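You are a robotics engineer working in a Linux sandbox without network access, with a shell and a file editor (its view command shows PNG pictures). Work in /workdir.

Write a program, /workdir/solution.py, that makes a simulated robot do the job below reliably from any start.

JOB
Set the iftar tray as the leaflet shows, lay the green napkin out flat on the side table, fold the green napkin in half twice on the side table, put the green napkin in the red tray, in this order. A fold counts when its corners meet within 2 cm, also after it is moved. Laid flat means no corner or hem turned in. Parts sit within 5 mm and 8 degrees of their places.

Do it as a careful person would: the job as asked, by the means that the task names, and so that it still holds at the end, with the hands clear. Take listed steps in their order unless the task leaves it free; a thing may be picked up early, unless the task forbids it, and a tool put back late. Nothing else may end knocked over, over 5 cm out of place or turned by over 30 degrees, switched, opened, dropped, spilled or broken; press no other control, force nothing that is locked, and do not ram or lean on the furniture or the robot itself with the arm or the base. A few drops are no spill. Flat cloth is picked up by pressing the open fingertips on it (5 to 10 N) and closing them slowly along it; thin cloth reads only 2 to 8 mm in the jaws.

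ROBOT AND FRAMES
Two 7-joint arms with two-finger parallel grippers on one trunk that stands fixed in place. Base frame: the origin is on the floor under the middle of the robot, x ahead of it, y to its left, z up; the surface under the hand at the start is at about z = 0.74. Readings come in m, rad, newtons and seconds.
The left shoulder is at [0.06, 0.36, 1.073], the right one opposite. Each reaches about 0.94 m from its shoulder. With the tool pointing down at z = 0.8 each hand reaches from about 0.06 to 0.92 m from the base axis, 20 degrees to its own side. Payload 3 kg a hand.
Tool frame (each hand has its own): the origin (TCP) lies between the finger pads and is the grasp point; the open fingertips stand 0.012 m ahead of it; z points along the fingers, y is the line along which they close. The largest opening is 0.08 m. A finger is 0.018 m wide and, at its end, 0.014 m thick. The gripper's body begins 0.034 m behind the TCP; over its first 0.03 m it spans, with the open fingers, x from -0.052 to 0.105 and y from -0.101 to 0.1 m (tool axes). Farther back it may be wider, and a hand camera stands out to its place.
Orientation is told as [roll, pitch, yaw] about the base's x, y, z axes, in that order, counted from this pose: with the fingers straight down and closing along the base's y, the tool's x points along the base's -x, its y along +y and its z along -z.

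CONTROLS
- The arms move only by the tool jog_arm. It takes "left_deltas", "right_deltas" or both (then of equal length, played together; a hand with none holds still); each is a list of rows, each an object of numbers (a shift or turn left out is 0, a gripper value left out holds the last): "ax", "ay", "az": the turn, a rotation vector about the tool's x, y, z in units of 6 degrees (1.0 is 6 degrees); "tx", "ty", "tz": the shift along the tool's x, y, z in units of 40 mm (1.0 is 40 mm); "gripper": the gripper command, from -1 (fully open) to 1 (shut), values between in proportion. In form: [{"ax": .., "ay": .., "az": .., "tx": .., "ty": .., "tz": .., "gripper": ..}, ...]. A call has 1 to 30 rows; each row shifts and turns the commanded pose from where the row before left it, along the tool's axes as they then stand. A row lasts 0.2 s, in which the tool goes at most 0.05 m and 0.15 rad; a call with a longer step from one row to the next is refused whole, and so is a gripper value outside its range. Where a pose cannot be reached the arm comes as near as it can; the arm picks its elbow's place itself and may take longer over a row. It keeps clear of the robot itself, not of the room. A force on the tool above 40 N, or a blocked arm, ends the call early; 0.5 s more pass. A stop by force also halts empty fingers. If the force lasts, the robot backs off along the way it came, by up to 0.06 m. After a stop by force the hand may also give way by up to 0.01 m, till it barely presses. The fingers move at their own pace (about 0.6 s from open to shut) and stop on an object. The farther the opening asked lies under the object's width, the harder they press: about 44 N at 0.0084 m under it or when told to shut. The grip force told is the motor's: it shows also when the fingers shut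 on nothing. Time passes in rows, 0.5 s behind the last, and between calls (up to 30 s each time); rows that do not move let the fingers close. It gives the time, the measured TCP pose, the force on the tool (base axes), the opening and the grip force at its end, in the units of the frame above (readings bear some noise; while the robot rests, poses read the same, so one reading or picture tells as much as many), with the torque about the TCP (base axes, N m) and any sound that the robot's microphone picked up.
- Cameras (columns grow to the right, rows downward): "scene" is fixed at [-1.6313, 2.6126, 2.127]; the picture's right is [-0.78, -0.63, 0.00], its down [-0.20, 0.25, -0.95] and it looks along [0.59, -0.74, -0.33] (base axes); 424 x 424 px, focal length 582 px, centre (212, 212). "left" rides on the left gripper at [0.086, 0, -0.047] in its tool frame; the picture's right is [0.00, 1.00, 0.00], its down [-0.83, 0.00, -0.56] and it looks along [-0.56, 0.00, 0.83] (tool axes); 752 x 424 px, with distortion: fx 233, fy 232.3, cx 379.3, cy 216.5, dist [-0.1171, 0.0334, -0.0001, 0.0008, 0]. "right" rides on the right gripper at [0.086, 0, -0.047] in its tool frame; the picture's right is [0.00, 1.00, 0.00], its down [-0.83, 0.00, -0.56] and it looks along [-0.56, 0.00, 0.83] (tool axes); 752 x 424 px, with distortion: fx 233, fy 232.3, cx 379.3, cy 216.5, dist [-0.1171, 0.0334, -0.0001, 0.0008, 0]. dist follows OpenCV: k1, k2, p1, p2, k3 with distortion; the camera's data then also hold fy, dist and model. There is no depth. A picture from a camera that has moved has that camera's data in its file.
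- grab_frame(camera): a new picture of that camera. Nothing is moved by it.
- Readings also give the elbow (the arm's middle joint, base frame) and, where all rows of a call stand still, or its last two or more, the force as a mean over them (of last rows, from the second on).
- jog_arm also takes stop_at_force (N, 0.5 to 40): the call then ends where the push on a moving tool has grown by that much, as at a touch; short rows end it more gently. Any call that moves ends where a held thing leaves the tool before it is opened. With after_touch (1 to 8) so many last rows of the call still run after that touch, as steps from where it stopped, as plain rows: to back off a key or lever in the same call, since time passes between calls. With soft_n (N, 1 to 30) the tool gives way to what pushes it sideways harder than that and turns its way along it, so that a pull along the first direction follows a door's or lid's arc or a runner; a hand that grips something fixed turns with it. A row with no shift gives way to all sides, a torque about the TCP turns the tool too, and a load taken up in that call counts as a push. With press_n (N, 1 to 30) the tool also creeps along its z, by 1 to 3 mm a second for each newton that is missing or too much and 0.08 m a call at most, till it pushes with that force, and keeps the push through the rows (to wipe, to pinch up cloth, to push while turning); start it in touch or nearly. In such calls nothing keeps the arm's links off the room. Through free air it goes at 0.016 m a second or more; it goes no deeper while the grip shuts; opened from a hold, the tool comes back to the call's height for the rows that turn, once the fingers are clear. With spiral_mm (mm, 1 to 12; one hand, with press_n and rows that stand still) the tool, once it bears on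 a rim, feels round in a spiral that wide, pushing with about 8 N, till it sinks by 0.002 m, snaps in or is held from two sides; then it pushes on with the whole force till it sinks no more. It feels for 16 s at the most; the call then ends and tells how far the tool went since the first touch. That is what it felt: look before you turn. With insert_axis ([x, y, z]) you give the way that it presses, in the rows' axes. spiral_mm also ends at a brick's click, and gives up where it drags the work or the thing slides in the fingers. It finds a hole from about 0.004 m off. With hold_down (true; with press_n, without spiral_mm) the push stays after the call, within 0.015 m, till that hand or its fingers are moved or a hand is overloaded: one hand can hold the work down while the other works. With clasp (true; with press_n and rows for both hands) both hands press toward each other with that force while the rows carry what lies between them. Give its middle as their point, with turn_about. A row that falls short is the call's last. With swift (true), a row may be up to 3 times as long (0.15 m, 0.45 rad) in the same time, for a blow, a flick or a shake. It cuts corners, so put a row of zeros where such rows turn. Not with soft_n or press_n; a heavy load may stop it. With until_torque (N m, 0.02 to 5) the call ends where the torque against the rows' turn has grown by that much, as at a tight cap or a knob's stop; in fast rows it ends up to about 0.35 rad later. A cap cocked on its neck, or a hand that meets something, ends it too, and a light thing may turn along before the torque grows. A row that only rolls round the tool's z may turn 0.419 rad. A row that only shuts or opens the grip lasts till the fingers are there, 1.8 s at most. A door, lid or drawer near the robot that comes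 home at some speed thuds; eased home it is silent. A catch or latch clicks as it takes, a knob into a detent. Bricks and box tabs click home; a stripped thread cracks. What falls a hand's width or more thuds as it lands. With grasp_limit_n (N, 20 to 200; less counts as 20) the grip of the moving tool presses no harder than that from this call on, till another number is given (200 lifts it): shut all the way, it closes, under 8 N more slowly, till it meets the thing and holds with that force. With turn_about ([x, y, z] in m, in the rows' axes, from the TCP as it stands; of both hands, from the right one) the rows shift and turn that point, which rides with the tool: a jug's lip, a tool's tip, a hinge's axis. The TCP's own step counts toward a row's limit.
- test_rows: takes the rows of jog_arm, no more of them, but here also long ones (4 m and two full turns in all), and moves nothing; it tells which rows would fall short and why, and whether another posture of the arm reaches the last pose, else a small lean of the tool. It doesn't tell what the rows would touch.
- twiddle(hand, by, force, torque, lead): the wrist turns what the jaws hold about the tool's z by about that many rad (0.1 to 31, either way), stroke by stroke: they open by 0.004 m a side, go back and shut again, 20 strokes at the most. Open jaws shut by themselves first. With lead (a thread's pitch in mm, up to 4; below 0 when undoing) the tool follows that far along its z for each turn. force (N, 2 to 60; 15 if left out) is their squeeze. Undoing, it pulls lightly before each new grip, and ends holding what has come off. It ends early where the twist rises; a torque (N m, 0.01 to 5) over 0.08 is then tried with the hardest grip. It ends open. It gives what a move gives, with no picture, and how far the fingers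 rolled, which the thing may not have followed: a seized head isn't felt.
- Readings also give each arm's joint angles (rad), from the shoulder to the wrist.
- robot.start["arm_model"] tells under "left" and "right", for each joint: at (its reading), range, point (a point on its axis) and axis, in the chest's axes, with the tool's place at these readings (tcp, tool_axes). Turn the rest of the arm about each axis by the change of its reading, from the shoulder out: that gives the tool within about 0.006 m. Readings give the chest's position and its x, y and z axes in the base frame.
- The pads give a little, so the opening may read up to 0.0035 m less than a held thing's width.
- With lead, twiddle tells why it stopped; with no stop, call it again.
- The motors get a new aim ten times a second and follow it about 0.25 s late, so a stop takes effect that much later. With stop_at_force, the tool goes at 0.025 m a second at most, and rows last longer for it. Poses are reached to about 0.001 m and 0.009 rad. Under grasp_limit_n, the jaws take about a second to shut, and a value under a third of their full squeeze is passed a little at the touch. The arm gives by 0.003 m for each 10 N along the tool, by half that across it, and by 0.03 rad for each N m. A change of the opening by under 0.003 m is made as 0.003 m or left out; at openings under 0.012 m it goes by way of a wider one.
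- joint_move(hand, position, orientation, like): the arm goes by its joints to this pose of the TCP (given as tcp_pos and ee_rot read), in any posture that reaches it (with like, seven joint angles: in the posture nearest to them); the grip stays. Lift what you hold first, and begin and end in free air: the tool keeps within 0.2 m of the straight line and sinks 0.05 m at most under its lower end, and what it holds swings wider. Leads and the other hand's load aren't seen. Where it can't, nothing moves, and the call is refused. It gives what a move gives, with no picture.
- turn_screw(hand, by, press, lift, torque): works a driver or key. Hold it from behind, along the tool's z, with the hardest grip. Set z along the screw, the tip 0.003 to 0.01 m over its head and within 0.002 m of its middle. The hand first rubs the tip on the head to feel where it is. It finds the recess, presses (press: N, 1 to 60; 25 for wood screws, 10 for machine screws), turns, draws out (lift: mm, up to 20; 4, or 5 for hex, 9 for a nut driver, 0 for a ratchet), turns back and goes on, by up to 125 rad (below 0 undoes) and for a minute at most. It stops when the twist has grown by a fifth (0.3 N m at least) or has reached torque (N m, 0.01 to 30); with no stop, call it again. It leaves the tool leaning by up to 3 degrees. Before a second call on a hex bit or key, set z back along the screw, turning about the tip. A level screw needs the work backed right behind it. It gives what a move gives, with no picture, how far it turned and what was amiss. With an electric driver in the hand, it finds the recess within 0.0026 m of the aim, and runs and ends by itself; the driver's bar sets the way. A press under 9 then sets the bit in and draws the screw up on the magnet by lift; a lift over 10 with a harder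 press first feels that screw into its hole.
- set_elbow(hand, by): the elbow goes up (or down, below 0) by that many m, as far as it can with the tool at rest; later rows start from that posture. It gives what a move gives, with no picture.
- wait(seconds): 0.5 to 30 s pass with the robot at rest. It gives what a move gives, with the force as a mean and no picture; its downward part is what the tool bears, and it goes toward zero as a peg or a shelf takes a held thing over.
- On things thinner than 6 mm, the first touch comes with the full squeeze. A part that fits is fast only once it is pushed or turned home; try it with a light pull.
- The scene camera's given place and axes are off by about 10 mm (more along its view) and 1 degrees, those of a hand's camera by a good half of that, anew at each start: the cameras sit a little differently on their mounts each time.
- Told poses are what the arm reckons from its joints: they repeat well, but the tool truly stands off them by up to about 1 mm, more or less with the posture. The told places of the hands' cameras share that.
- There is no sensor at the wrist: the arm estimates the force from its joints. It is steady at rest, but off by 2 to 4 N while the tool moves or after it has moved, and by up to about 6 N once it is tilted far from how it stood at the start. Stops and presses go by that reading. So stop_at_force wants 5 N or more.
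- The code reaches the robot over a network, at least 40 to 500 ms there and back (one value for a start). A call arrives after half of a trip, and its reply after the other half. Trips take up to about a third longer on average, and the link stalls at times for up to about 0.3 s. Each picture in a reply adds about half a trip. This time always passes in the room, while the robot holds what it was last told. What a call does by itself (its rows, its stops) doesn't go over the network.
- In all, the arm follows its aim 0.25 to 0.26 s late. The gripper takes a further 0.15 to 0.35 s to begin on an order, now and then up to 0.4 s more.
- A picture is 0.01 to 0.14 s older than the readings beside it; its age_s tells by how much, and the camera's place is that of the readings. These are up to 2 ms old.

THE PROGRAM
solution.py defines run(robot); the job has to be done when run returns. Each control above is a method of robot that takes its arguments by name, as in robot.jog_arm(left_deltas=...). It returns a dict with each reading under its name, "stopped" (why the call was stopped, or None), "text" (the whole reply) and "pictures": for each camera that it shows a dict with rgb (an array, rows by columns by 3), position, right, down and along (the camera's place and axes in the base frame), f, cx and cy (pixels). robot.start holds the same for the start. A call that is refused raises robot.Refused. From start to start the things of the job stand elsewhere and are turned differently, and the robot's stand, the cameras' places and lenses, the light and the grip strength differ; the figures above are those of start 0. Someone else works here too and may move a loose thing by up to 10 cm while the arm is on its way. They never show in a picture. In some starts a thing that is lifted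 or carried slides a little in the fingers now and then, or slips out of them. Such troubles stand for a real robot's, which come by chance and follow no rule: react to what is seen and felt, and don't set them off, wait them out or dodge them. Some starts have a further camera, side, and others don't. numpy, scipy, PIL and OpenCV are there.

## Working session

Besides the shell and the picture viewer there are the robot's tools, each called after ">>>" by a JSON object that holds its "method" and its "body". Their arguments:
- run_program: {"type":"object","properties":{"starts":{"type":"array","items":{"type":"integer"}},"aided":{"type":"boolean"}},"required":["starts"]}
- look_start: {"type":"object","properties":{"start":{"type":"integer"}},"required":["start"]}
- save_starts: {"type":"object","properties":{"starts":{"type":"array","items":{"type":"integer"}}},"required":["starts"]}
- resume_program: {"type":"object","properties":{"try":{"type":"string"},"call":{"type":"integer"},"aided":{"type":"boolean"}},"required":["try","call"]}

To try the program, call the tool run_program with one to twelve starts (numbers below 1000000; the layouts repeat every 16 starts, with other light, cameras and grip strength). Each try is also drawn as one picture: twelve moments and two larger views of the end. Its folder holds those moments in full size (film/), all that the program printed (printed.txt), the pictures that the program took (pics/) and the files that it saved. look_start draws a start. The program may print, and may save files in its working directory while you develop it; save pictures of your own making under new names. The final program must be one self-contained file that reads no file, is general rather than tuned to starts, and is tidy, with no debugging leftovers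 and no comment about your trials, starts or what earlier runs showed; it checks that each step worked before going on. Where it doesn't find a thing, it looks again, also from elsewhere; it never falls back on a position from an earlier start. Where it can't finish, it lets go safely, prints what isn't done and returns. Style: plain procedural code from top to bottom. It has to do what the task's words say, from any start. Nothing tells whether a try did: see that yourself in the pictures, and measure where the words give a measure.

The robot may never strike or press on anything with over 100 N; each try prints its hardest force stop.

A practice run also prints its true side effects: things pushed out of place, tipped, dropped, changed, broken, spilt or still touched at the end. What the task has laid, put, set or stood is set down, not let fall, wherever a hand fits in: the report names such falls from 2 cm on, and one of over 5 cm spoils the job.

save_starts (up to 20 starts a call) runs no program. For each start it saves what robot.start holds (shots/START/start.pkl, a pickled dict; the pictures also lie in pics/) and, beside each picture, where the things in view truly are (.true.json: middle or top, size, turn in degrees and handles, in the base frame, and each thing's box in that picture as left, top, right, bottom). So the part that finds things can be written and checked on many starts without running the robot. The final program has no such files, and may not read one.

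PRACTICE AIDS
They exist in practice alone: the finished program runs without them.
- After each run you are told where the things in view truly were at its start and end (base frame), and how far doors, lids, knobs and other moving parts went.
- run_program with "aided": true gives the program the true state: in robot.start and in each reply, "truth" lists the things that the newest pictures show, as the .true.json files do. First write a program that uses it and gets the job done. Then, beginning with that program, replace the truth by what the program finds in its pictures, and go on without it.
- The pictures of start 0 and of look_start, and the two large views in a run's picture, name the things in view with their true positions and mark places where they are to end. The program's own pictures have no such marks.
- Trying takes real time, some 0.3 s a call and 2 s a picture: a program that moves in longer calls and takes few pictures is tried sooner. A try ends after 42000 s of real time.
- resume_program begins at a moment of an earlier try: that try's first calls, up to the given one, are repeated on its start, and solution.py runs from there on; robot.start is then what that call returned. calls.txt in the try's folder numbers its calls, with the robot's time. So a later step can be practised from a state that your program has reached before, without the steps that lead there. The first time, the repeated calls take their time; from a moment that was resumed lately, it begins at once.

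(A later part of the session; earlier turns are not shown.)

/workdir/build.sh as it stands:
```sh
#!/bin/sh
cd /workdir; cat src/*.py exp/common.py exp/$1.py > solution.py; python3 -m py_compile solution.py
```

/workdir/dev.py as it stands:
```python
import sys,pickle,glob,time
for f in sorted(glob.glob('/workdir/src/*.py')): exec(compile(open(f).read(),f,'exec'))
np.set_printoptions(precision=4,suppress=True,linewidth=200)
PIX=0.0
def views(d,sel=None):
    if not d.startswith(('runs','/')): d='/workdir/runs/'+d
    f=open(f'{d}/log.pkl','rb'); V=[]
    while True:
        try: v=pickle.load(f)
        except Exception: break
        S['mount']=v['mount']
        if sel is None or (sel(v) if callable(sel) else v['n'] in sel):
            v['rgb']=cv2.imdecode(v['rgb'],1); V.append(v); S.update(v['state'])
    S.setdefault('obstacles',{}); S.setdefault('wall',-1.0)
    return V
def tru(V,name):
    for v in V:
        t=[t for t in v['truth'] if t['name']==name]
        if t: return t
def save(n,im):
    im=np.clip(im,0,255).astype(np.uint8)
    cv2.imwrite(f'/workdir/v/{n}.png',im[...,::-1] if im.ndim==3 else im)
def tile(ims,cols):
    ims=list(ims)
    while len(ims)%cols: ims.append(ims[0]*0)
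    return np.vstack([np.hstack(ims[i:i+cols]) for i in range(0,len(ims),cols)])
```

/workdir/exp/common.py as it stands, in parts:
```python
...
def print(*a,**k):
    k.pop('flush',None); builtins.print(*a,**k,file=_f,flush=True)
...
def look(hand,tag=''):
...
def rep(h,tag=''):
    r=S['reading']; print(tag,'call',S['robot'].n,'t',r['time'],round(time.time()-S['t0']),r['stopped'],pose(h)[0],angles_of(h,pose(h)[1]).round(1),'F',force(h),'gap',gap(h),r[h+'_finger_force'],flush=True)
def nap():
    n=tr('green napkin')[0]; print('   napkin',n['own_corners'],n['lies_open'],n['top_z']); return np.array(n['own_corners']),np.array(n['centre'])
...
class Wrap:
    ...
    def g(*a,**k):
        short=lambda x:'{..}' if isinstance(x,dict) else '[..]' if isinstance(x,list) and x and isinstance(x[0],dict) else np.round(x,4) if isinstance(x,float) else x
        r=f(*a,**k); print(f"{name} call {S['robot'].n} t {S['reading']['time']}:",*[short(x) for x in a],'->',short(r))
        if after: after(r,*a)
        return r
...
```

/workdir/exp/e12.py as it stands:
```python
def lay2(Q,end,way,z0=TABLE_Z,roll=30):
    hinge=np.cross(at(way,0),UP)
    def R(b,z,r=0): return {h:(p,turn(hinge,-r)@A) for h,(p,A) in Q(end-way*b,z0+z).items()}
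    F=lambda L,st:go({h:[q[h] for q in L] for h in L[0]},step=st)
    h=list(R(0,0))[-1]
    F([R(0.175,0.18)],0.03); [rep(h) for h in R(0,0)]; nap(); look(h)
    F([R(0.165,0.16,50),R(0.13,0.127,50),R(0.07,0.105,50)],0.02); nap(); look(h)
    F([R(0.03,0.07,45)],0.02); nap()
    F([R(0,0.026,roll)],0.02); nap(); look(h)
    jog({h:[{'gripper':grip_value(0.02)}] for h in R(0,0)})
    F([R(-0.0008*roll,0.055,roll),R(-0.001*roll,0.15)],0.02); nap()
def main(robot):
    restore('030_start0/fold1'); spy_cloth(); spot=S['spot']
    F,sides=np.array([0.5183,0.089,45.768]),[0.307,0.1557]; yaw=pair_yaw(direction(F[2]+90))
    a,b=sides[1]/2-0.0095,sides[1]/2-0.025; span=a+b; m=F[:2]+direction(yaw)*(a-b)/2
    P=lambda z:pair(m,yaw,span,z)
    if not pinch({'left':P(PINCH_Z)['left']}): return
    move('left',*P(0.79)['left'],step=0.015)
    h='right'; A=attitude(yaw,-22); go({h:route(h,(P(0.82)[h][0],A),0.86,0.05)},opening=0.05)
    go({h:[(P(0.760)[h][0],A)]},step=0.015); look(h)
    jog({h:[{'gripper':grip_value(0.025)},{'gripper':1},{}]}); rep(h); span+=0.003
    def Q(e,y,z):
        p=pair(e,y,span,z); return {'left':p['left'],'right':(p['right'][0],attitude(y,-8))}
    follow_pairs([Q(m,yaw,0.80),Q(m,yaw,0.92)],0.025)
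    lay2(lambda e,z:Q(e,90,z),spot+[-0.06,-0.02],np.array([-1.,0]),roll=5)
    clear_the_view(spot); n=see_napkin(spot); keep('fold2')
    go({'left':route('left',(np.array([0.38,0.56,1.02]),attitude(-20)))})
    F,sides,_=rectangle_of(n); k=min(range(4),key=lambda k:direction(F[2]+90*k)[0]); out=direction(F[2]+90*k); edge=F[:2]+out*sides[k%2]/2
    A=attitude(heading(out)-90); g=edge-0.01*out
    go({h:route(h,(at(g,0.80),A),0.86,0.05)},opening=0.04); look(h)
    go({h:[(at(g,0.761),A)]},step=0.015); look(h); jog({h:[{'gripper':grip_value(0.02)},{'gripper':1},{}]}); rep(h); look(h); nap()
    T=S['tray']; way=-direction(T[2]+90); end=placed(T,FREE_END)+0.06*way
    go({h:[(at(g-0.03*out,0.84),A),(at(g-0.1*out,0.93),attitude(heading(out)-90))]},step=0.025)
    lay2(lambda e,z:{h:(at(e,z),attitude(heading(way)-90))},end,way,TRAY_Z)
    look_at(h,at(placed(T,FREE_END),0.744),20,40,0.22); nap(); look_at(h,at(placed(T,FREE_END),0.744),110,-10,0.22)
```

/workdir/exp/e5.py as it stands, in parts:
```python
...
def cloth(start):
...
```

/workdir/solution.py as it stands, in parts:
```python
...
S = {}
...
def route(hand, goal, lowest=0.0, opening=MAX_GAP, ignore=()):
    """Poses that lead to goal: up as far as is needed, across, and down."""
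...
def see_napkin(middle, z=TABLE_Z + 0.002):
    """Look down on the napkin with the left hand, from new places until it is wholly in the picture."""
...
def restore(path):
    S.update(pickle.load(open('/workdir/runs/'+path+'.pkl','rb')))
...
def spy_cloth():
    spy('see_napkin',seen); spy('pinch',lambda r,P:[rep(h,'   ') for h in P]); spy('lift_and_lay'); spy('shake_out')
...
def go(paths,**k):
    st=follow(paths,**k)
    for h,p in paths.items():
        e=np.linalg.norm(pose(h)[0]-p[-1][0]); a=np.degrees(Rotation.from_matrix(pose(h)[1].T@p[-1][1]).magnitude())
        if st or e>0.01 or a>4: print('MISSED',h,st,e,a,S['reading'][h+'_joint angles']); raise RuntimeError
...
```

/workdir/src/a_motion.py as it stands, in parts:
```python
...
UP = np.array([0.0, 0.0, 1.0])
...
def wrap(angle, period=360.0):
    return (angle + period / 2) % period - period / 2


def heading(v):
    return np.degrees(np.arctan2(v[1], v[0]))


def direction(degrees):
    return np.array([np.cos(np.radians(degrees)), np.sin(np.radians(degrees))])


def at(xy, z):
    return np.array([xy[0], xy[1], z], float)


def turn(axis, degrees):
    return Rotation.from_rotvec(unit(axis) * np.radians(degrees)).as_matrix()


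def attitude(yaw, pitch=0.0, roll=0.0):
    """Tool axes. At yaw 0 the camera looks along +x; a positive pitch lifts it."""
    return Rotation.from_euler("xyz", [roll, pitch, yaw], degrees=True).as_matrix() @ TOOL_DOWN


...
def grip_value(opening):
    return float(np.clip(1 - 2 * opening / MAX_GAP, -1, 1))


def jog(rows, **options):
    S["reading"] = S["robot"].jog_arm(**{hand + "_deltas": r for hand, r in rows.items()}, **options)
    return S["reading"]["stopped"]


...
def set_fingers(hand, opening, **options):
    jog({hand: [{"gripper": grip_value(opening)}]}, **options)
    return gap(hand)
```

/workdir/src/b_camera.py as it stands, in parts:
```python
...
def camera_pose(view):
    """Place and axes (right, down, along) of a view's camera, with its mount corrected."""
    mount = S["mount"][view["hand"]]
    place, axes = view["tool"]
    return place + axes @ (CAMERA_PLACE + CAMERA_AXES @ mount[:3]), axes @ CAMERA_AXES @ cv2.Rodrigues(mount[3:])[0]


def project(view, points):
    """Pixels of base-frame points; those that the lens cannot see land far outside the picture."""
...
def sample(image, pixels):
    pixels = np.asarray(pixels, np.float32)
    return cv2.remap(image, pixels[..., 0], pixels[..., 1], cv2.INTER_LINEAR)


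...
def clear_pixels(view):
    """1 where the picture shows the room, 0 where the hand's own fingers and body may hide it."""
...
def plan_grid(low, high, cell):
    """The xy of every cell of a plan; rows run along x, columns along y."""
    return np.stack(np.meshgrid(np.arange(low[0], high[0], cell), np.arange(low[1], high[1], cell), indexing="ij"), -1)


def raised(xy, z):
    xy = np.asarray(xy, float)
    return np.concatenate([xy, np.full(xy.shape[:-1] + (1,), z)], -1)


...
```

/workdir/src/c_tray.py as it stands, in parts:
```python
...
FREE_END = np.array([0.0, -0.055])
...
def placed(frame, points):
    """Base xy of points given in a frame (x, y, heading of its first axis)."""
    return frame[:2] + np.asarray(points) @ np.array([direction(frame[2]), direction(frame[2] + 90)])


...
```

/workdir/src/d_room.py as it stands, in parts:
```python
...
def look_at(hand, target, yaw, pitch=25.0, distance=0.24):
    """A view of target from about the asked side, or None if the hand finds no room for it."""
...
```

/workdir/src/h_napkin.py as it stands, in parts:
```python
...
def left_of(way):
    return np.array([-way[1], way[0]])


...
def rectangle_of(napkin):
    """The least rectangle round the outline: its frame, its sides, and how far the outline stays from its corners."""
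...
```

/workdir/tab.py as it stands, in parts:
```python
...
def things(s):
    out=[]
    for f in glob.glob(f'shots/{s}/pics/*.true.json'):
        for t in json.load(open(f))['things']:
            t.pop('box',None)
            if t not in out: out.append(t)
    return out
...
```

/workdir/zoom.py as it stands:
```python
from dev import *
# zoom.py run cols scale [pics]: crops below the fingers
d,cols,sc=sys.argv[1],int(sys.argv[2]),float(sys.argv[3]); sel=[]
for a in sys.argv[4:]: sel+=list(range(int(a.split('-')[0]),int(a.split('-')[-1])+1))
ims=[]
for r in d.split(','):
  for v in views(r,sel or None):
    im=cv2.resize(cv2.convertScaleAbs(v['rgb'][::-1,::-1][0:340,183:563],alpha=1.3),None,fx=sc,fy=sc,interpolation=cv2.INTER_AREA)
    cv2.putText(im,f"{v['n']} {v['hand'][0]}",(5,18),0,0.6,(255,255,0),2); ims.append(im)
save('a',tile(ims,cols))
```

>>> {"method": "resume_program", "body": {"try": "030_start0", "call": 80, "aided": true}}

```text
start 0: the program ran to its end; ended at 221 s after 19 calls; force stops 0; side effects: none; picture: runs/034_start0/film.png
truly, at the start (base frame, m): red tray middle [0.552, -0.247, 0.748], turned -87.0 degrees; steel coaster middle [0.555, -0.552, 0.758], turned -90.0 degrees; tea glass middle [0.762, -0.505, 0.766], turned -89.0 degrees; glass cover middle [0.661, -0.447, 0.766], turned -91.0 degrees; date bowl middle [0.495, -0.474, 0.762], turned -90.0 degrees; date middle [0.35, -0.45, 0.749], turned 60.0 degrees; date middle [0.393, -0.556, 0.759], turned -13.0 degrees; date middle [0.491, -0.623, 0.749], turned 180.0 degrees; green napkin middle [0.619, 0.002, 0.754], its own corners [[0.577, -0.013, 0.741], [0.538, 0.052, 0.742], [0.603, 0.085, 0.746], [0.677, -0.109, 0.741]], 32% lying open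; side table top [0.725, -0.265, 0.74], turned -90.0 degrees; red tray top [0.498, -0.249, 0.744], turned -87.0 degrees; wooden board middle [0.53, -0.51, 0.745], turned -90.0 degrees; iftar tray leaflet middle [0.872, -0.259, 0.873], turned -86.0 degrees
truly, at the end (base frame, m): red tray middle [0.552, -0.247, 0.748], turned -87.0 degrees; glass cover middle [0.661, -0.447, 0.766], turned -91.0 degrees; date bowl middle [0.495, -0.474, 0.762], turned -90.0 degrees; date middle [0.35, -0.45, 0.749], turned 60.0 degrees; green napkin middle [0.514, 0.044, 0.743], its own corners [[0.58, -0.039, 0.743], [0.586, -0.029, 0.743], [0.584, -0.025, 0.742], [0.572, -0.031, 0.741]], 27% lying open; red tray top [0.498, -0.249, 0.744], turned -87.0 degrees; layer cake middle [0.685, 0.154, 0.525], turned -86.0 degrees
```

```bash
cd /workdir && R=$(ls runs | tail -1) && echo $R && cut -c1-200 runs/$R/log.txt | grep -v '\[pic' | tail -42; python3 zoom.py $R 7 0.58
```

```text
034_start0
pinch call 4 t 195.4: {..} -> True
    call 4 t 195.4 226 None [0.4697 0.1376 0.7746] [-44.3 -11.  -11. ] F [-0.4 -0.5  0.3] gap 0.0039 8.9
 call 9 t 204.6 343 None [0.5569 0.0521 0.7614] [135.5  15.6  15.5] F [1.  0.8 0.7] gap 0.0027 44.0
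 call 11 t 209.2 401 None [0.631  0.1115 0.92  ] [-90.2 -15.9   0.2] F [-1.2 -0.8 -0.6] gap 0.0039 8.6
 call 11 t 209.2 401 None [ 0.6301 -0.0121  0.9201] [90.2  7.9 -0.1] F [ 0.4  1.8 -1.5] gap 0.0027 44.3
   napkin [[0.648, -0.037, 0.781], [0.644, -0.028, 0.774], [0.626, -0.021, 0.771], [0.622, -0.031, 0.78]] 0.06 0.926
   napkin [[0.606, -0.039, 0.741], [0.611, -0.03, 0.741], [0.608, -0.028, 0.741], [0.594, -0.033, 0.741]] 0.17 0.85
   napkin [[0.598, -0.039, 0.742], [0.603, -0.029, 0.743], [0.6, -0.027, 0.742], [0.587, -0.033, 0.741]] 0.22 0.814
   napkin [[0.578, -0.04, 0.743], [0.585, -0.03, 0.743], [0.583, -0.026, 0.742], [0.571, -0.032, 0.741]] 0.24 0.773
    ! 19 jog_arm left hand out of reach, approached as far as the arm can: row 7 (row 7: joint 5, 6 at its end (1 is at the shoulder); short by 0.016 m and 0.017 rad)
MISSED left None 0.016729016707505602 1.307602877454683 [0.195, 0.445, 0.234, 2.026, -2.855, -0.565, 1.738]
EXC RuntimeError() [('main', 1192), ('lay2', 1178), ('<lambda>', 1171), ('go', 1158)]
```

View /workdir/v/a.png

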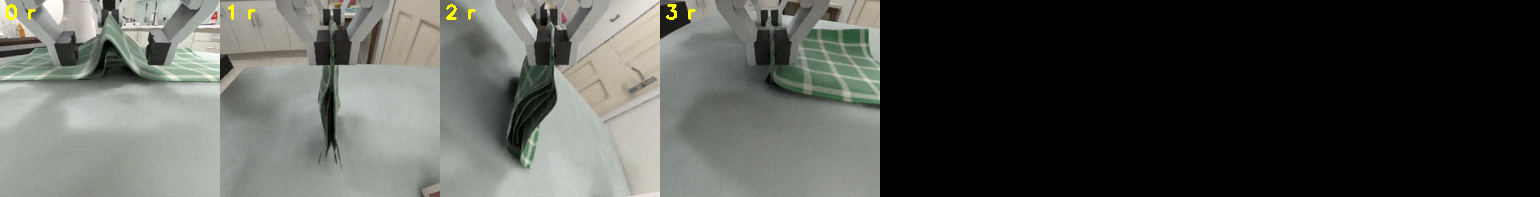

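```bash
cd /workdir
python3 - <<'E'
s=open('exp/e12.py').read()
s=s.replace("R(0.165,0.16,50),R(0.13,0.127,50),R(0.07,0.105,50)","R(0.165,0.165,30),R(0.13,0.135,30),R(0.075,0.11,30)").replace("R(0.03,0.07,45)","R(0.03,0.07,30)")
a=s.index("    restore("); b=s.index("    go({'left':route('left',(np.array([0.38")
s=s[:a]+"    restore('033_start0/fold2'); spy_cloth(); h='right'; n=see_napkin(S['spot'])\n"+s[b:]
open('exp/e12.py','w').write(s)
E
./build.sh e12
```

```text
(no output)
```

>>> {"method": "resume_program", "body": {"try": "033_start0", "call": 102, "aided": true}}

```text
start 0: the program ran to its end; ended at 265 s after 23 calls; force stops 0; side effects: none; picture: runs/035_start0/film.png
truly, at the start (base frame, m): red tray middle [0.552, -0.247, 0.748], turned -87.0 degrees; steel coaster middle [0.555, -0.552, 0.758], turned -90.0 degrees; tea glass middle [0.762, -0.505, 0.766], turned -89.0 degrees; glass cover middle [0.661, -0.447, 0.766], turned -91.0 degrees; date bowl middle [0.495, -0.474, 0.762], turned -90.0 degrees; date middle [0.35, -0.45, 0.749], turned 60.0 degrees; date middle [0.393, -0.556, 0.759], turned -13.0 degrees; date middle [0.491, -0.623, 0.749], turned 180.0 degrees; green napkin middle [0.619, 0.002, 0.754], its own corners [[0.577, -0.013, 0.741], [0.538, 0.052, 0.742], [0.603, 0.085, 0.746], [0.677, -0.109, 0.741]], 32% lying open; side table top [0.725, -0.265, 0.74], turned -90.0 degrees; red tray top [0.498, -0.249, 0.744], turned -87.0 degrees; wooden board middle [0.53, -0.51, 0.745], turned -90.0 degrees; iftar tray leaflet middle [0.872, -0.259, 0.873], turned -86.0 degrees
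truly, at the end (base frame, m): red tray middle [0.552, -0.247, 0.748], turned -87.0 degrees; tea glass middle [0.762, -0.505, 0.766], turned -89.0 degrees; glass cover middle [0.661, -0.447, 0.766], turned -91.0 degrees; date bowl middle [0.495, -0.474, 0.762], turned -90.0 degrees; date middle [0.35, -0.45, 0.749], turned 60.0 degrees; green napkin middle [0.512, -0.246, 0.749], its own corners [[0.585, -0.321, 0.745], [0.594, -0.305, 0.747], [0.591, -0.309, 0.745], [0.572, -0.312, 0.745]], 27% lying open; side table top [0.725, -0.265, 0.74], turned -90.0 degrees; red tray top [0.498, -0.249, 0.744], turned -87.0 degrees; wooden board middle [0.53, -0.51, 0.745], turned -90.0 degrees; iftar tray leaflet middle [0.872, -0.259, 0.873], turned -86.0 degrees
```

```bash
cd /workdir && R=$(ls runs | tail -1) && echo $R && cut -c1-200 runs/$R/log.txt | grep -v '\[pic' | tail -42; python3 zoom.py $R 5 0.7 2-9
```

```text
035_start0
see_napkin call 2 t 226.5: [0.515 0.07 ] -> {..}
   area 0.265 True [ 0.5169  0.0424 -4.4474] [0.1586 0.1573] [0.0101 0.0029 0.0009 0.0104] hems [(154, -95), (148, -3), (143, 81), (126, 176)]
   napkin [[0.58, -0.04, 0.743], [0.586, -0.031, 0.743], [0.583, -0.027, 0.742], [0.57, -0.034, 0.741]] 0.27 0.769
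 call 8 t 238.3 56 None [0.4478 0.0477 0.7622] [85.5 -0.2 -0.2] F [0.4 0.4 2.1] gap 0.0023 44.3
   napkin [[0.575, -0.04, 0.743], [0.581, -0.031, 0.743], [0.58, -0.028, 0.742], [0.567, -0.034, 0.741]] 0.26 0.766
 call 11 t 244.0 133 None [ 0.6135 -0.2442  0.924 ] [93.4 -0.2 -0. ] F [-0.1 -1.2  0.5] gap 0.0023 44.0
   napkin [[0.604, -0.307, 0.765], [0.608, -0.296, 0.758], [0.596, -0.292, 0.758], [0.587, -0.297, 0.764]] 0.07 0.918
   napkin [[0.606, -0.318, 0.745], [0.619, -0.303, 0.746], [0.608, -0.309, 0.745], [0.582, -0.303, 0.745]] 0.19 0.848
   napkin [[0.599, -0.32, 0.745], [0.61, -0.304, 0.746], [0.603, -0.31, 0.745], [0.578, -0.309, 0.745]] 0.24 0.808
   napkin [[0.584, -0.321, 0.745], [0.593, -0.305, 0.747], [0.59, -0.309, 0.745], [0.571, -0.312, 0.745]] 0.26 0.765
   napkin [[0.585, -0.321, 0.745], [0.594, -0.305, 0.747], [0.591, -0.309, 0.745], [0.572, -0.312, 0.745]] 0.27 0.763
   napkin [[0.585, -0.321, 0.745], [0.594, -0.305, 0.747], [0.591, -0.309, 0.745], [0.572, -0.312, 0.745]] 0.27 0.763
```

View /workdir/v/a.png

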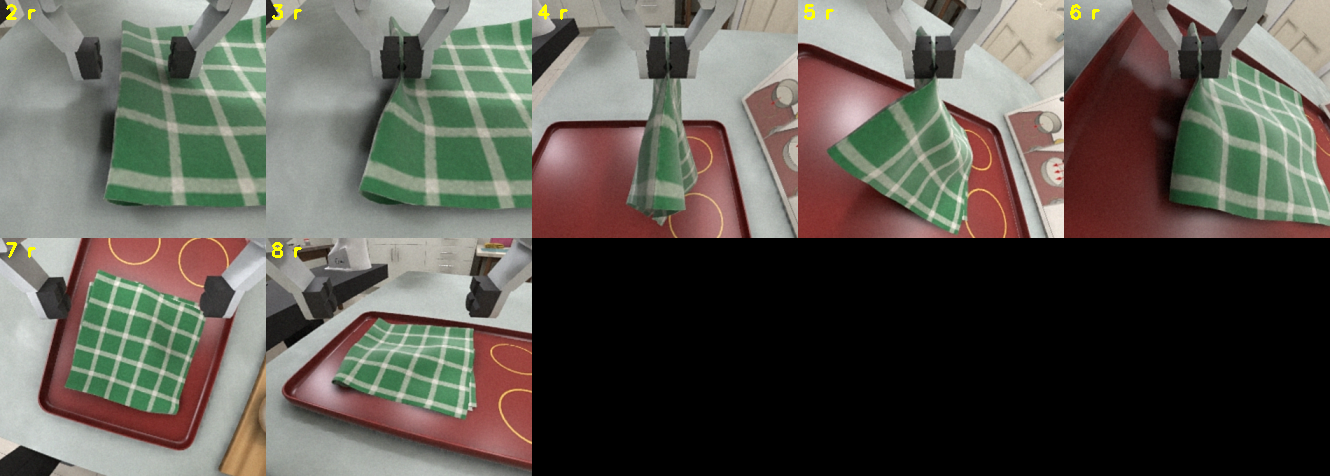

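```bash
cd /workdir
cat > exp/e12.py <<'E'
def main(robot):
    restore('033_start0/fold2'); spy_cloth(); h='right'; n=see_napkin(S['spot'])
    go({'left':route('left',(np.array([0.38,0.56,1.02]),attitude(-20)))})
    F,sides,_=rectangle_of(n); k=min(range(4),key=lambda k:direction(F[2]+90*k)[0]); out=direction(F[2]+90*k); edge=F[:2]+out*sides[k%2]/2
    A=attitude(heading(out)-90); g=edge-0.01*out+0.008*left_of(out)
    go({h:route(h,(at(g,0.80),A),0.86,0.05)},opening=0.04)
    go({h:[(at(g,0.761),A)]},step=0.015); jog({h:[{'gripper':grip_value(0.02)},{'gripper':1},{}]}); rep(h); nap()
    T=S['tray']; B=attitude(T[2]-90); P=lambda x,z:(at(placed(T,[x,-0.055+0.008]),z),B)
    go({h:[(at(g,0.775),A),P(-0.17,0.78)]},step=0.02); nap(); look(h)
    go({h:[P(-0.14,0.805),P(-0.08,0.805)]},step=0.02); nap(); look(h)
    go({h:[P(-0.03,0.785),P(0.0,0.78)]},step=0.02); nap(); look(h)
    go({h:[P(0.04,0.775),(P(0.064,0.774)[0],turn(np.cross(at(direction(T[2]),0),UP),-25)@B)]},step=0.02); nap(); look(h)
    set_fingers(h,0.02); go({h:[P(0.085,0.82),P(0.085,0.9)]},step=0.02); nap()
    look_at(h,at(placed(T,FREE_END),0.744),110,-10,0.22)
E
./build.sh e12; cat tab.py; python3 -c "
from tab import *
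import numpy as np
for s in range(16):
    T=things(s); g=lambda n:[t for t in T if t['name']==n]
    t=[t for t in g('red tray') if 'centre' in t][0]; tb=g('side table'); L=g('iftar tray leaflet'); n=g('green napkin')[0]
    print(s,'tray',t['centre'][:2],t['yaw'],'front/left',[(round(b['top'][0]-.4,3),round(b['top'][1]+.61,3)) for b in tb][:1],'leaf',[(l['centre'][:2],l['yaw']) for l in L][:1],'nap',n['centre'][:2],'A',n['own_corners'][3])
"
```

```text
import json,glob,pickle,numpy as np
def things(s):
    out=[]
    for f in glob.glob(f'shots/{s}/pics/*.true.json'):
        for t in json.load(open(f))['things']:
            t.pop('box',None)
            if t not in out: out.append(t)
    return out
if __name__=='__main__':
  for n in ['red tray','tea glass','steel coaster','glass cover','date bowl','wooden board','iftar tray leaflet','side table']:
    print(n)
    for s in range(18):
        for t in things(s):
            if t['name']==n and (n!='red tray' or 'centre' in t): print('  ',s,t.get('centre',t.get('top')),t['size'] if s<2 or n=='side table' else '',t['yaw'],t.get('tilt'))
  print(set(t['name'] for s in range(20) for t in things(s)))
0 tray [0.552, -0.247] -87.0 front/left [(0.325, 0.345)] leaf [([0.872, -0.259], -86.0)] nap [0.619, 0.002] A [0.677, -0.109, 0.741]
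1 tray [0.529, -0.245] -99.0 front/left [(0.325, 0.345)] leaf [([0.834, -0.257], -86.0)] nap [0.53, -0.015] A [0.599, -0.123, 0.741]
2 tray [0.491, -0.283] 102.0 front/left [(0.275, 0.295)] leaf [([0.812, -0.317], -97.0)] nap [0.574, -0.048] A [0.651, -0.141, 0.741]
3 tray [0.422, -0.032] 81.0 front/left [(0.225, 0.545)] leaf [([0.801, -0.1], -79.0)] nap [0.476, 0.158] A [0.563, 0.099, 0.743]
4 tray [0.424, -0.219] -97.0 front/left [(0.225, 0.345)] leaf [([0.768, -0.273], -100.0)] nap [0.398, 0.035] A [0.468, -0.062, 0.741]
5 tray [0.45, -0.042] -88.0 front/left [(0.225, 0.545)] leaf [([0.779, -0.093], -102.0)] nap [0.5, 0.237] A [0.594, 0.204, 0.741]
6 tray [0.49, -0.126] 171.0 front/left [(0.225, 0.445)] leaf [([0.794, -0.206], -84.0)] nap [0.407, 0.13] A [0.488, 0.058, 0.741]
7 tray [0.411, -0.118] 91.0 front/left [(0.225, 0.445)] leaf [([0.802, -0.202], -109.0)] nap [0.437, 0.11] A [0.49, 0.006, 0.747]
8 tray [0.537, -0.228] 118.0 front/left [(0.325, 0.345)] leaf [([0.901, -0.309], -94.0)] nap [0.525, -0.003] A [0.62, -0.059, 0.759]
9 tray [0.464, 0.047] -85.0 front/left [(0.225, 0.645)] leaf [([0.795, -0.025], -88.0)] nap [0.424, 0.277] A [0.532, 0.223, 0.741]
10 tray [0.423, -0.036] -91.0 front/left [(0.225, 0.545)] leaf [([0.806, -0.076], -82.0)] nap [0.501, 0.245] A [0.551, 0.131, 0.741]
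11 tray [0.448, -0.175] -76.0 front/left [(0.225, 0.395)] leaf [([0.788, -0.217], -87.0)] nap [0.503, 0.018] A [0.6, -0.071, 0.746]
12 tray [0.42, -0.087] -101.0 front/left [(0.225, 0.495)] leaf [([0.79, -0.139], -80.0)] nap [0.439, 0.159] A [0.506, 0.059, 0.741]
13 tray [0.542, -0.252] -103.0 front/left [(0.325, 0.345)] leaf [([0.88, -0.309], -89.0)] nap [0.573, -0.024] A [0.637, -0.142, 0.741]
14 tray [0.447, -0.12] 80.0 front/left [(0.225, 0.445)] leaf [([0.763, -0.214], -88.0)] nap [0.476, 0.08] A [0.555, -0.013, 0.741]
15 tray [0.434, -0.162] -91.0 front/left [(0.225, 0.445)] leaf [([0.732, -0.181], -87.0)] nap [0.504, 0.138] A [0.601, 0.047, 0.743]
```

>>> {"method": "resume_program", "body": {"try": "033_start0", "call": 102, "aided": true}}

```text
start 0: the program ran to its end; ended at 256 s after 18 calls; force stops 0; side effects: none; picture: runs/036_start0/film.png
truly, at the start (base frame, m): red tray middle [0.552, -0.247, 0.748], turned -87.0 degrees; steel coaster middle [0.555, -0.552, 0.758], turned -90.0 degrees; tea glass middle [0.762, -0.505, 0.766], turned -89.0 degrees; glass cover middle [0.661, -0.447, 0.766], turned -91.0 degrees; date bowl middle [0.495, -0.474, 0.762], turned -90.0 degrees; date middle [0.35, -0.45, 0.749], turned 60.0 degrees; date middle [0.393, -0.556, 0.759], turned -13.0 degrees; date middle [0.491, -0.623, 0.749], turned 180.0 degrees; green napkin middle [0.619, 0.002, 0.754], its own corners [[0.577, -0.013, 0.741], [0.538, 0.052, 0.742], [0.603, 0.085, 0.746], [0.677, -0.109, 0.741]], 32% lying open; side table top [0.725, -0.265, 0.74], turned -90.0 degrees; red tray top [0.498, -0.249, 0.744], turned -87.0 degrees; wooden board middle [0.53, -0.51, 0.745], turned -90.0 degrees; iftar tray leaflet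 middle [0.872, -0.259, 0.873], turned -86.0 degrees
truly, at the end (base frame, m): red tray middle [0.552, -0.247, 0.748], turned -87.0 degrees; tea glass middle [0.762, -0.505, 0.766], turned -89.0 degrees; glass cover middle [0.661, -0.447, 0.766], turned -91.0 degrees; date bowl middle [0.495, -0.474, 0.762], turned -90.0 degrees; date middle [0.35, -0.45, 0.749], turned 60.0 degrees; green napkin middle [0.496, -0.242, 0.747], its own corners [[0.569, -0.169, 0.747], [0.562, -0.165, 0.747], [0.559, -0.165, 0.746], [0.564, -0.171, 0.745]], 26% lying open; side table top [0.725, -0.265, 0.74], turned -90.0 degrees; red tray top [0.498, -0.249, 0.744], turned -87.0 degrees; wooden board middle [0.53, -0.51, 0.745], turned -90.0 degrees; iftar tray leaflet middle [0.872, -0.259, 0.873], turned -86.0 degrees
```

```bash
cd /workdir && R=$(ls runs | tail -1) && echo $R && cut -c1-200 runs/$R/log.txt | grep -v '\[pic' | tail -42; python3 zoom.py $R 5 0.7 1-9
```

```text
036_start0
see_napkin call 2 t 226.5: [0.515 0.07 ] -> {..}
   area 0.264 True [ 0.5167  0.0426 -4.2538] [0.1587 0.157 ] [0.0103 0.0031 0.0015 0.0141] hems [(153, -95), (137, -4), (135, 82), (128, 176)]
   napkin [[0.58, -0.04, 0.743], [0.586, -0.031, 0.743], [0.583, -0.027, 0.742], [0.57, -0.034, 0.741]] 0.27 0.769
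 call 6 t 237.5 46 None [0.4472 0.0395 0.7622] [85.6 -0.  -0.1] F [ 1.1 -0.2  2.6] gap 0.0023 44.1
   napkin [[0.575, -0.04, 0.743], [0.581, -0.031, 0.743], [0.58, -0.028, 0.742], [0.567, -0.035, 0.741]] 0.25 0.766
   napkin [[0.588, 0.027, 0.743], [0.58, 0.034, 0.743], [0.577, 0.034, 0.742], [0.582, 0.02, 0.741]] 0.24 0.775
   napkin [[0.564, -0.046, 0.743], [0.554, -0.04, 0.743], [0.551, -0.041, 0.742], [0.559, -0.052, 0.741]] 0.24 0.799
   napkin [[0.57, -0.121, 0.762], [0.563, -0.117, 0.761], [0.56, -0.117, 0.755], [0.565, -0.123, 0.756]] 0.24 0.775
   napkin [[0.569, -0.169, 0.747], [0.562, -0.166, 0.746], [0.559, -0.165, 0.746], [0.564, -0.171, 0.745]] 0.25 0.771
   napkin [[0.569, -0.169, 0.747], [0.562, -0.165, 0.747], [0.559, -0.165, 0.746], [0.564, -0.171, 0.745]] 0.26 0.766
```

View /workdir/v/a.png

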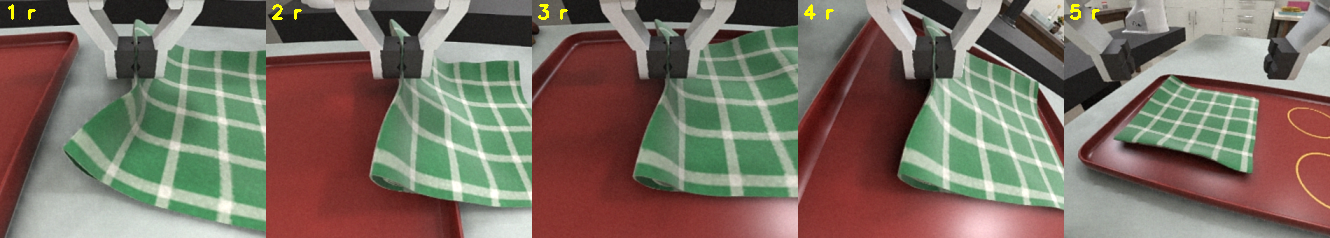

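```bash
cd /workdir
cat t8.py; grep -v '^    !' runs/025_start0/log.txt | cut -c1-170 | tail -32; python3 -c "
from dev import *
ims=[]
for s in (0,1,6,10):
    V=views(f'025_start{s}')
    for v in V[-7:-1]: ims.append(cv2.resize(v['rgb'][::-1,::-1][:,253:493],None,fx=.75,fy=.75,interpolation=cv2.INTER_AREA))
save('a',tile(ims[:12],6))"
```

```text
from dev import *
ims=[];ms=[]
for s in (0,1,6,10):
    V=views(f'025_start{s}',lambda v:v['tag']=='' and v['hand']=='right')
    P=np.array([0.5,0.18,1.36]); cs=[]
    for v,a in zip(V,range(-190,1,38)):
        R=turn(UP,-a); clear_pixels(v); v['tool']=(R@(v['tool'][0]-P),R@v['tool'][1])
        cs.append((np.array(tru([v],'green napkin')[0]['own_corners'])-P)@R.T)
    g=plan_grid([-.15,-.15],[.15,.15],0.001); im=np.zeros(g.shape[:2]+(3,),np.uint8)
    for k,r in enumerate((0.25,0.275,0.30)):
        d=np.concatenate([g,np.full(g.shape[:2]+(1,),-0.27)],-1); pts=r*d/np.linalg.norm(d,axis=-1,keepdims=True)
        im[...,k]=200*np.all([sample(cloth_pixels(v),project(v,pts))>0 for v in V],0)
    for c in cs:
        for k in (0,2): cv2.circle(im,((c[k,:2]+.15)/0.001).astype(int)[::-1].tolist(),2,(0,255,0),-1)
    ims.append(im[:300,:300])
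    v=V[2]; m=v['rgb'].copy(); cv2.drawContours(m,cv2.findContours(cloth_pixels(v),cv2.RETR_LIST,cv2.CHAIN_APPROX_NONE)[0],-1,(255,0,0),1)
    for p in project(v,cs[2]): cv2.circle(m,p.astype(int).tolist(),3,(255,255,0),1)
    ms.append(m[::-1,::-1][50:350,226:526])
save('a',tile(ims+ms,4))
   napkin [[0.504, 0.178, 1.283], [0.521, 0.218, 1.22], [0.532, 0.224, 1.362], [0.552, 0.225, 1.558]] 0.14 1.584
  [pic 9 left call 29 t 73.0 ]
  [pic 10 left call 31 t 75.7 ]
  [pic 11 left call 33 t 78.3 ]
  [pic 12 left call 35 t 81.1 ]
   napkin [[0.504, 0.177, 1.283], [0.521, 0.218, 1.22], [0.532, 0.224, 1.362], [0.552, 0.226, 1.557]] 0.14 1.583
TIP [0.5003 0.2293 1.2479] [-0.0207  0.0113  0.0279] [-0.2946 -0.1758  0.9393] 131.86061571487897
  [pic 13 left call 37 t 83.4 ]
 call 38 t 85.3 545 None [0.5216 0.2184 1.2426] [   6.4 -150.4   53.7] F [-0.7 -1.2 -0.1] gap 0.0016 44.1
  [pic 14 left call 39 t 85.3 ]
 call 40 t 90.8 615 None [0.5007 0.2991 1.33  ] [ 5.9  0.  -0. ] F [-0.3  0.  -0.7] gap 0.0016 43.5
KEPT corner at call 43
  [pic 15 right call 45 t 103.9 ]
   napkin [[0.492, 0.158, 1.096], [0.499, 0.182, 1.38], [0.481, 0.226, 1.082], [0.536, 0.22, 0.954]] 0.15 1.38
   rel [[-4, 24, 263], [-1, -1, -21], [-27, -41, 277], [29, -45, 405]]
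  [pic 16 right call 47 t 106.0 ]
   napkin [[0.519, 0.156, 1.096], [0.498, 0.18, 1.38], [0.446, 0.196, 1.082], [0.49, 0.227, 0.955]] 0.15 1.38
   rel [[6, 30, 264], [-1, -1, -20], [-40, -39, 278], [14, -46, 405]]
  [pic 17 right call 49 t 108.2 ]
   napkin [[0.523, 0.173, 1.097], [0.5, 0.18, 1.381], [0.449, 0.159, 1.083], [0.466, 0.213, 0.955]] 0.15 1.381
   rel [[2, 23, 264], [-1, 0, -20], [-41, -39, 278], [15, -45, 406]]
  [pic 18 right call 51 t 110.4 ]
   napkin [[0.526, 0.189, 1.096], [0.499, 0.179, 1.38], [0.473, 0.133, 1.082], [0.452, 0.185, 0.954]] 0.15 1.38
   rel [[3, 28, 264], [-1, -1, -20], [-39, -37, 278], [17, -45, 406]]
  [pic 19 right call 53 t 112.6 ]
   napkin [[0.515, 0.203, 1.095], [0.501, 0.179, 1.38], [0.511, 0.125, 1.081], [0.462, 0.154, 0.954]] 0.15 1.38
   rel [[3, 27, 264], [-1, 0, -21], [-42, -37, 278], [14, -44, 405]]
  [pic 20 right call 55 t 114.8 ]
   napkin [[0.498, 0.208, 1.096], [0.501, 0.18, 1.381], [0.541, 0.144, 1.082], [0.487, 0.136, 0.955]] 0.15 1.381
   rel [[2, 28, 264], [-1, 0, -21], [-41, -36, 278], [13, -44, 405]]
  [pic 21 left call 56 t 114.8 ]
 call 56 t 114.8 791 None [0.5004 0.1803 1.3604] [0.1 0.1 0.2] F [ 0.1 -0.8 -0.9] gap 0.0016 43.9
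```

View /workdir/v/a.png

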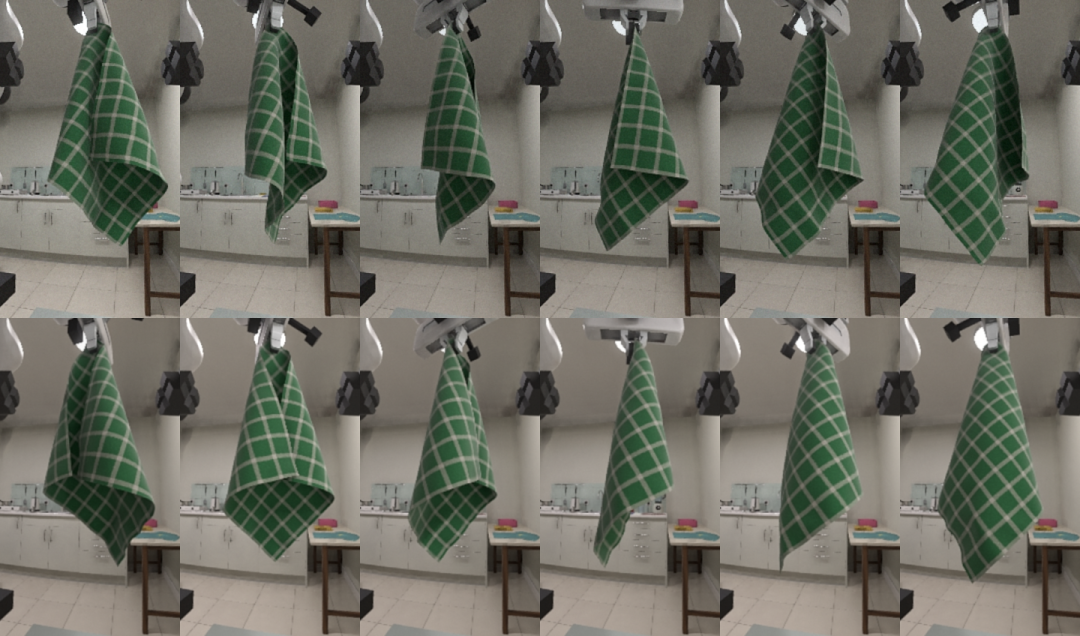

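```bash
cd /workdir && cat > src/i_air.py <<'E'


# ---------------------------------------------------------------- seeing the hanging napkin

CHECK = 0.0295        # from stripe to stripe of the napkin's pattern; a stripe runs along each hem


def cloth_pixels(view):
    """1 where the picture shows the napkin."""
    if "cloth" not in view:
        red, green, blue = np.moveaxis(cv2.GaussianBlur(view["rgb"].astype(np.float32), (0, 0), 0.8), -1, 0)
        greenness = (green - red) / (green + 15)
        plain = np.median(greenness[np.abs(greenness) < 0.15])
        mask = ((greenness > plain + 0.14) & (green > 1.08 * blue)).astype(np.uint8)
        mask = cv2.morphologyEx(mask, cv2.MORPH_OPEN, np.ones((3, 3)))
        mask = cv2.morphologyEx(mask, cv2.MORPH_CLOSE, cv2.getStructuringElement(cv2.MORPH_ELLIPSE, (21, 21)))
        view["cloth"] = cv2.fillPoly(mask, cv2.findContours(mask, cv2.RETR_EXTERNAL, cv2.CHAIN_APPROX_SIMPLE)[0], 1)
        view["paleness"] = -greenness
        view["off_cloth"] = ndimage.distance_transform_edt(1 - view["cloth"]).astype(np.float32) * clear_pixels(view)
    return view["cloth"]


def off_cloth(views, points):
    """How far each point lies outside the napkin's outline in the view that shows it farthest out, in metres."""
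    points = np.asarray(points)
    rows = np.resize(points.reshape(-1, 3), (points.size // 3000 + 1, 1000, 3))
    farthest = 0
    for view in views:
        cloth_pixels(view)
        depth = (rows - camera_pose(view)[0]) @ camera_pose(view)[1][:, 2]
        farthest = np.maximum(farthest, sample(view["off_cloth"], project(view, rows)) * depth / view["f"])
    return farthest.ravel()[:points.size // 3].reshape(points.shape[:-1])


def hull_of(views, low, high, cell):
    """The points of a box that no view shows to be free of cloth."""
    points = np.stack(np.meshgrid(*(np.arange(a, b, cell) for a, b in zip(low, high)), indexing="ij"), -1).reshape(-1, 3)
    for view in views:
        points = points[off_cloth([view], points) < 0.004] if len(points) else points
    shown = sum(sample(cloth_pixels(view), project(view, points[:32000, None]))[:, 0] for view in views) if len(points) else 0
    return points[:32000][shown > len(views) / 2].reshape(-1, 3)


def weave_match(views, corners, ups, wings):
    """How well the views show the pattern of a napkin's corner at each of these places and ways."""
    patch = plan_grid([0.001, 0.001], [0.095, 0.065], CHECK / 3).reshape(-1, 2)
    stripes = (np.abs(wrap(patch, CHECK)) < 0.003).astype(float)
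    stripes -= stripes.mean(0)
    points = corners[:, None] + patch[:, :1] * ups[:, None] + patch[:, 1:] * wings[:, None]
    match = 0
    for view in views:
        pale = sample(view["paleness"], project(view, points.astype(np.float32)))
        pale -= pale.mean(1, keepdims=True)
        fit = pale @ stripes / np.linalg.norm(stripes, axis=0) / (np.linalg.norm(pale, axis=1, keepdims=True) + 0.2)
        match = match + np.maximum(fit, 0).prod(1)
    return match


def wing_axes(places):
    """For corners (x, y, distance, heading) under a hand at the origin: the corner, the way up its hem and along its wing."""
    corners = np.column_stack([places[:, :2], -np.sqrt(places[:, 2] ** 2 - (places[:, :2] ** 2).sum(1))])
    ups = -corners / places[:, 2:3]
    wings = raised(direction(places[:, 3]).T, 0)
    wings -= ups * (wings * ups).sum(1, keepdims=True)
    return corners, ups, wings / np.linalg.norm(wings, axis=1, keepdims=True)


def wings_in(views):
    """The free side corners of a napkin that hangs by a corner from the origin: (match, corner, way along the wing)."""
    across = np.arange(-0.12, 0.12, 0.004)
    places = np.stack(np.meshgrid(across, across, 0.262, np.arange(0, 360, 12.0)), -1).reshape(-1, 4)
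    for along in (0.008, 0.03, 0.055):
        corners, _, wings = wing_axes(places)
        places = places[off_cloth(views, corners + along * wings) < 0.007] if len(places) else places
    places = np.vstack([places + [0, 0, more, 0] for more in np.arange(0, 0.03, 0.005)])
    match = np.concatenate([[]] + [weave_match(views, *wing_axes(places[i:i + 5000])) for i in range(0, len(places), 5000)])
    return places, match
E
cat > t8.py <<'E'
from dev import *
for s in (0,1,6,10):
    V=views(f'025_start{s}',lambda v:v['tag']=='' and v['hand']=='right')
    P=np.array([0.5,0.18,1.36]); cs=[]
    for v,a in zip(V,range(-190,1,38)):
        R=turn(UP,-a); clear_pixels(v); v['tool']=(R@(v['tool'][0]-P),R@v['tool'][1])
        cs.append((np.array(tru([v],'green napkin')[0]['own_corners'])-P)@R.T)
    C=np.mean(cs[1:],0)[[0,2]]; print(s,'true',C,np.linalg.norm(C,axis=1)); t=time.time()
    pl,m=wings_in(V); print(len(pl),time.time()-t)
    for k in range(7):
        i=m.argmax(); c,u,w=[a[0] for a in wing_axes(pl[i:i+1])]
        print('  ',round(m[i],2),pl[i],'err',(np.linalg.norm(C-c,axis=1)*1000).round(),'beyond',off_cloth(V,[c+.02*u-.02*w]).round(3))
        m[(np.linalg.norm(pl[:,:2]-pl[i,:2],axis=1)<0.018)&(abs(wrap(pl[:,3]-pl[i,3]))<60)]=0
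E
python3 t8.py
```

```text
0 true [[-0.0031  0.0273 -0.264 ]
 [ 0.0405 -0.0375 -0.278 ]] [0.2654 0.2834]
82266 1.852893352508545
   0.29 [ 0.04  -0.036  0.282 84.   ] err [78.  2.] beyond [0.012]
   0.27 [ 0.012 -0.032  0.272 84.   ] err [62. 30.] beyond [0.006]
   0.24 [  0.052  -0.012   0.277 132.   ] err [68. 29.] beyond [0.022]
   0.19 [ -0.004   0.028   0.262 192.   ] err [ 4. 81.] beyond [0.]
   0.18 [-0.004 -0.032  0.277 24.   ] err [60. 45.] beyond [0.]
   0.17 [  0.048   0.028   0.282 264.   ] err [53. 66.] beyond [0.005]
   0.16 [ 0.028 -0.02   0.277 96.   ] err [58. 22.] beyond [0.]
1 true [[ 0.0219  0.0181 -0.256 ]
 [-0.0196  0.0454 -0.2584]] [0.2576 0.2631]
85530 1.7254188060760498
   0.25 [ -0.012   0.072   0.272 336.   ] err [64. 28.] beyond [0.02]
   0.24 [-0.048  0.04   0.262 12.   ] err [73. 29.] beyond [0.]
   0.18 [-0.044  0.06   0.267  0.   ] err [78. 29.] beyond [0.013]
   0.17 [ -0.02    0.052   0.262 336.   ] err [54.  7.] beyond [0.009]
   0.15 [-0.024  0.032  0.262  0.   ] err [48. 14.] beyond [0.]
   0.12 [-0.036  0.016  0.287  0.   ] err [64. 42.] beyond [0.]
   0.12 [ -0.004   0.064   0.272 192.   ] err [53. 25.] beyond [0.005]
6 true [[ 0.0006  0.0203 -0.2466]
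 [ 0.0476 -0.0254 -0.2872]] [0.2474 0.2922]
92544 1.8872132301330566
   0.44 [ 0.028 -0.02   0.282 96.   ] err [59. 22.] beyond [0.]
   0.34 [  0.052   0.      0.262 108.   ] err [56. 40.] beyond [0.01]
   0.34 [ 0.052 -0.02   0.262 96.   ] err [66. 32.] beyond [0.01]
   0.27 [  0.016   0.016   0.282 300.   ] err [38. 52.] beyond [0.]
   0.26 [ 0.04  -0.052  0.282 96.   ] err [87. 31.] beyond [0.027]
   0.26 [  0.04    0.024   0.287 276.   ] err [54. 50.] beyond [0.]
   0.24 [ 0.008 -0.016  0.282 72.   ] err [51. 41.] beyond [0.]
10 true [[-0.0013  0.0378 -0.2638]
 [ 0.0412 -0.056  -0.2708]] [0.2665 0.2796]
97836 1.9643936157226562
   0.29 [ 0.032 -0.052  0.272 84.   ] err [96. 12.] beyond [0.02]
   0.27 [ 0.052 -0.052  0.277 96.   ] err [105.  12.] beyond [0.023]
   0.23 [ 0.    -0.06   0.272 36.   ] err [98. 42.] beyond [0.014]
   0.16 [  0.008   0.02    0.287 180.   ] err [30. 84.] beyond [0.]
   0.14 [ 0.044 -0.02   0.277 96.   ] err [74. 36.] beyond [0.]
   0.13 [  0.032   0.052   0.262 192.   ] err [ 37. 110.] beyond [0.003]
   0.13 [  0.016   0.004   0.267 300.   ] err [38. 65.] beyond [0.]
```

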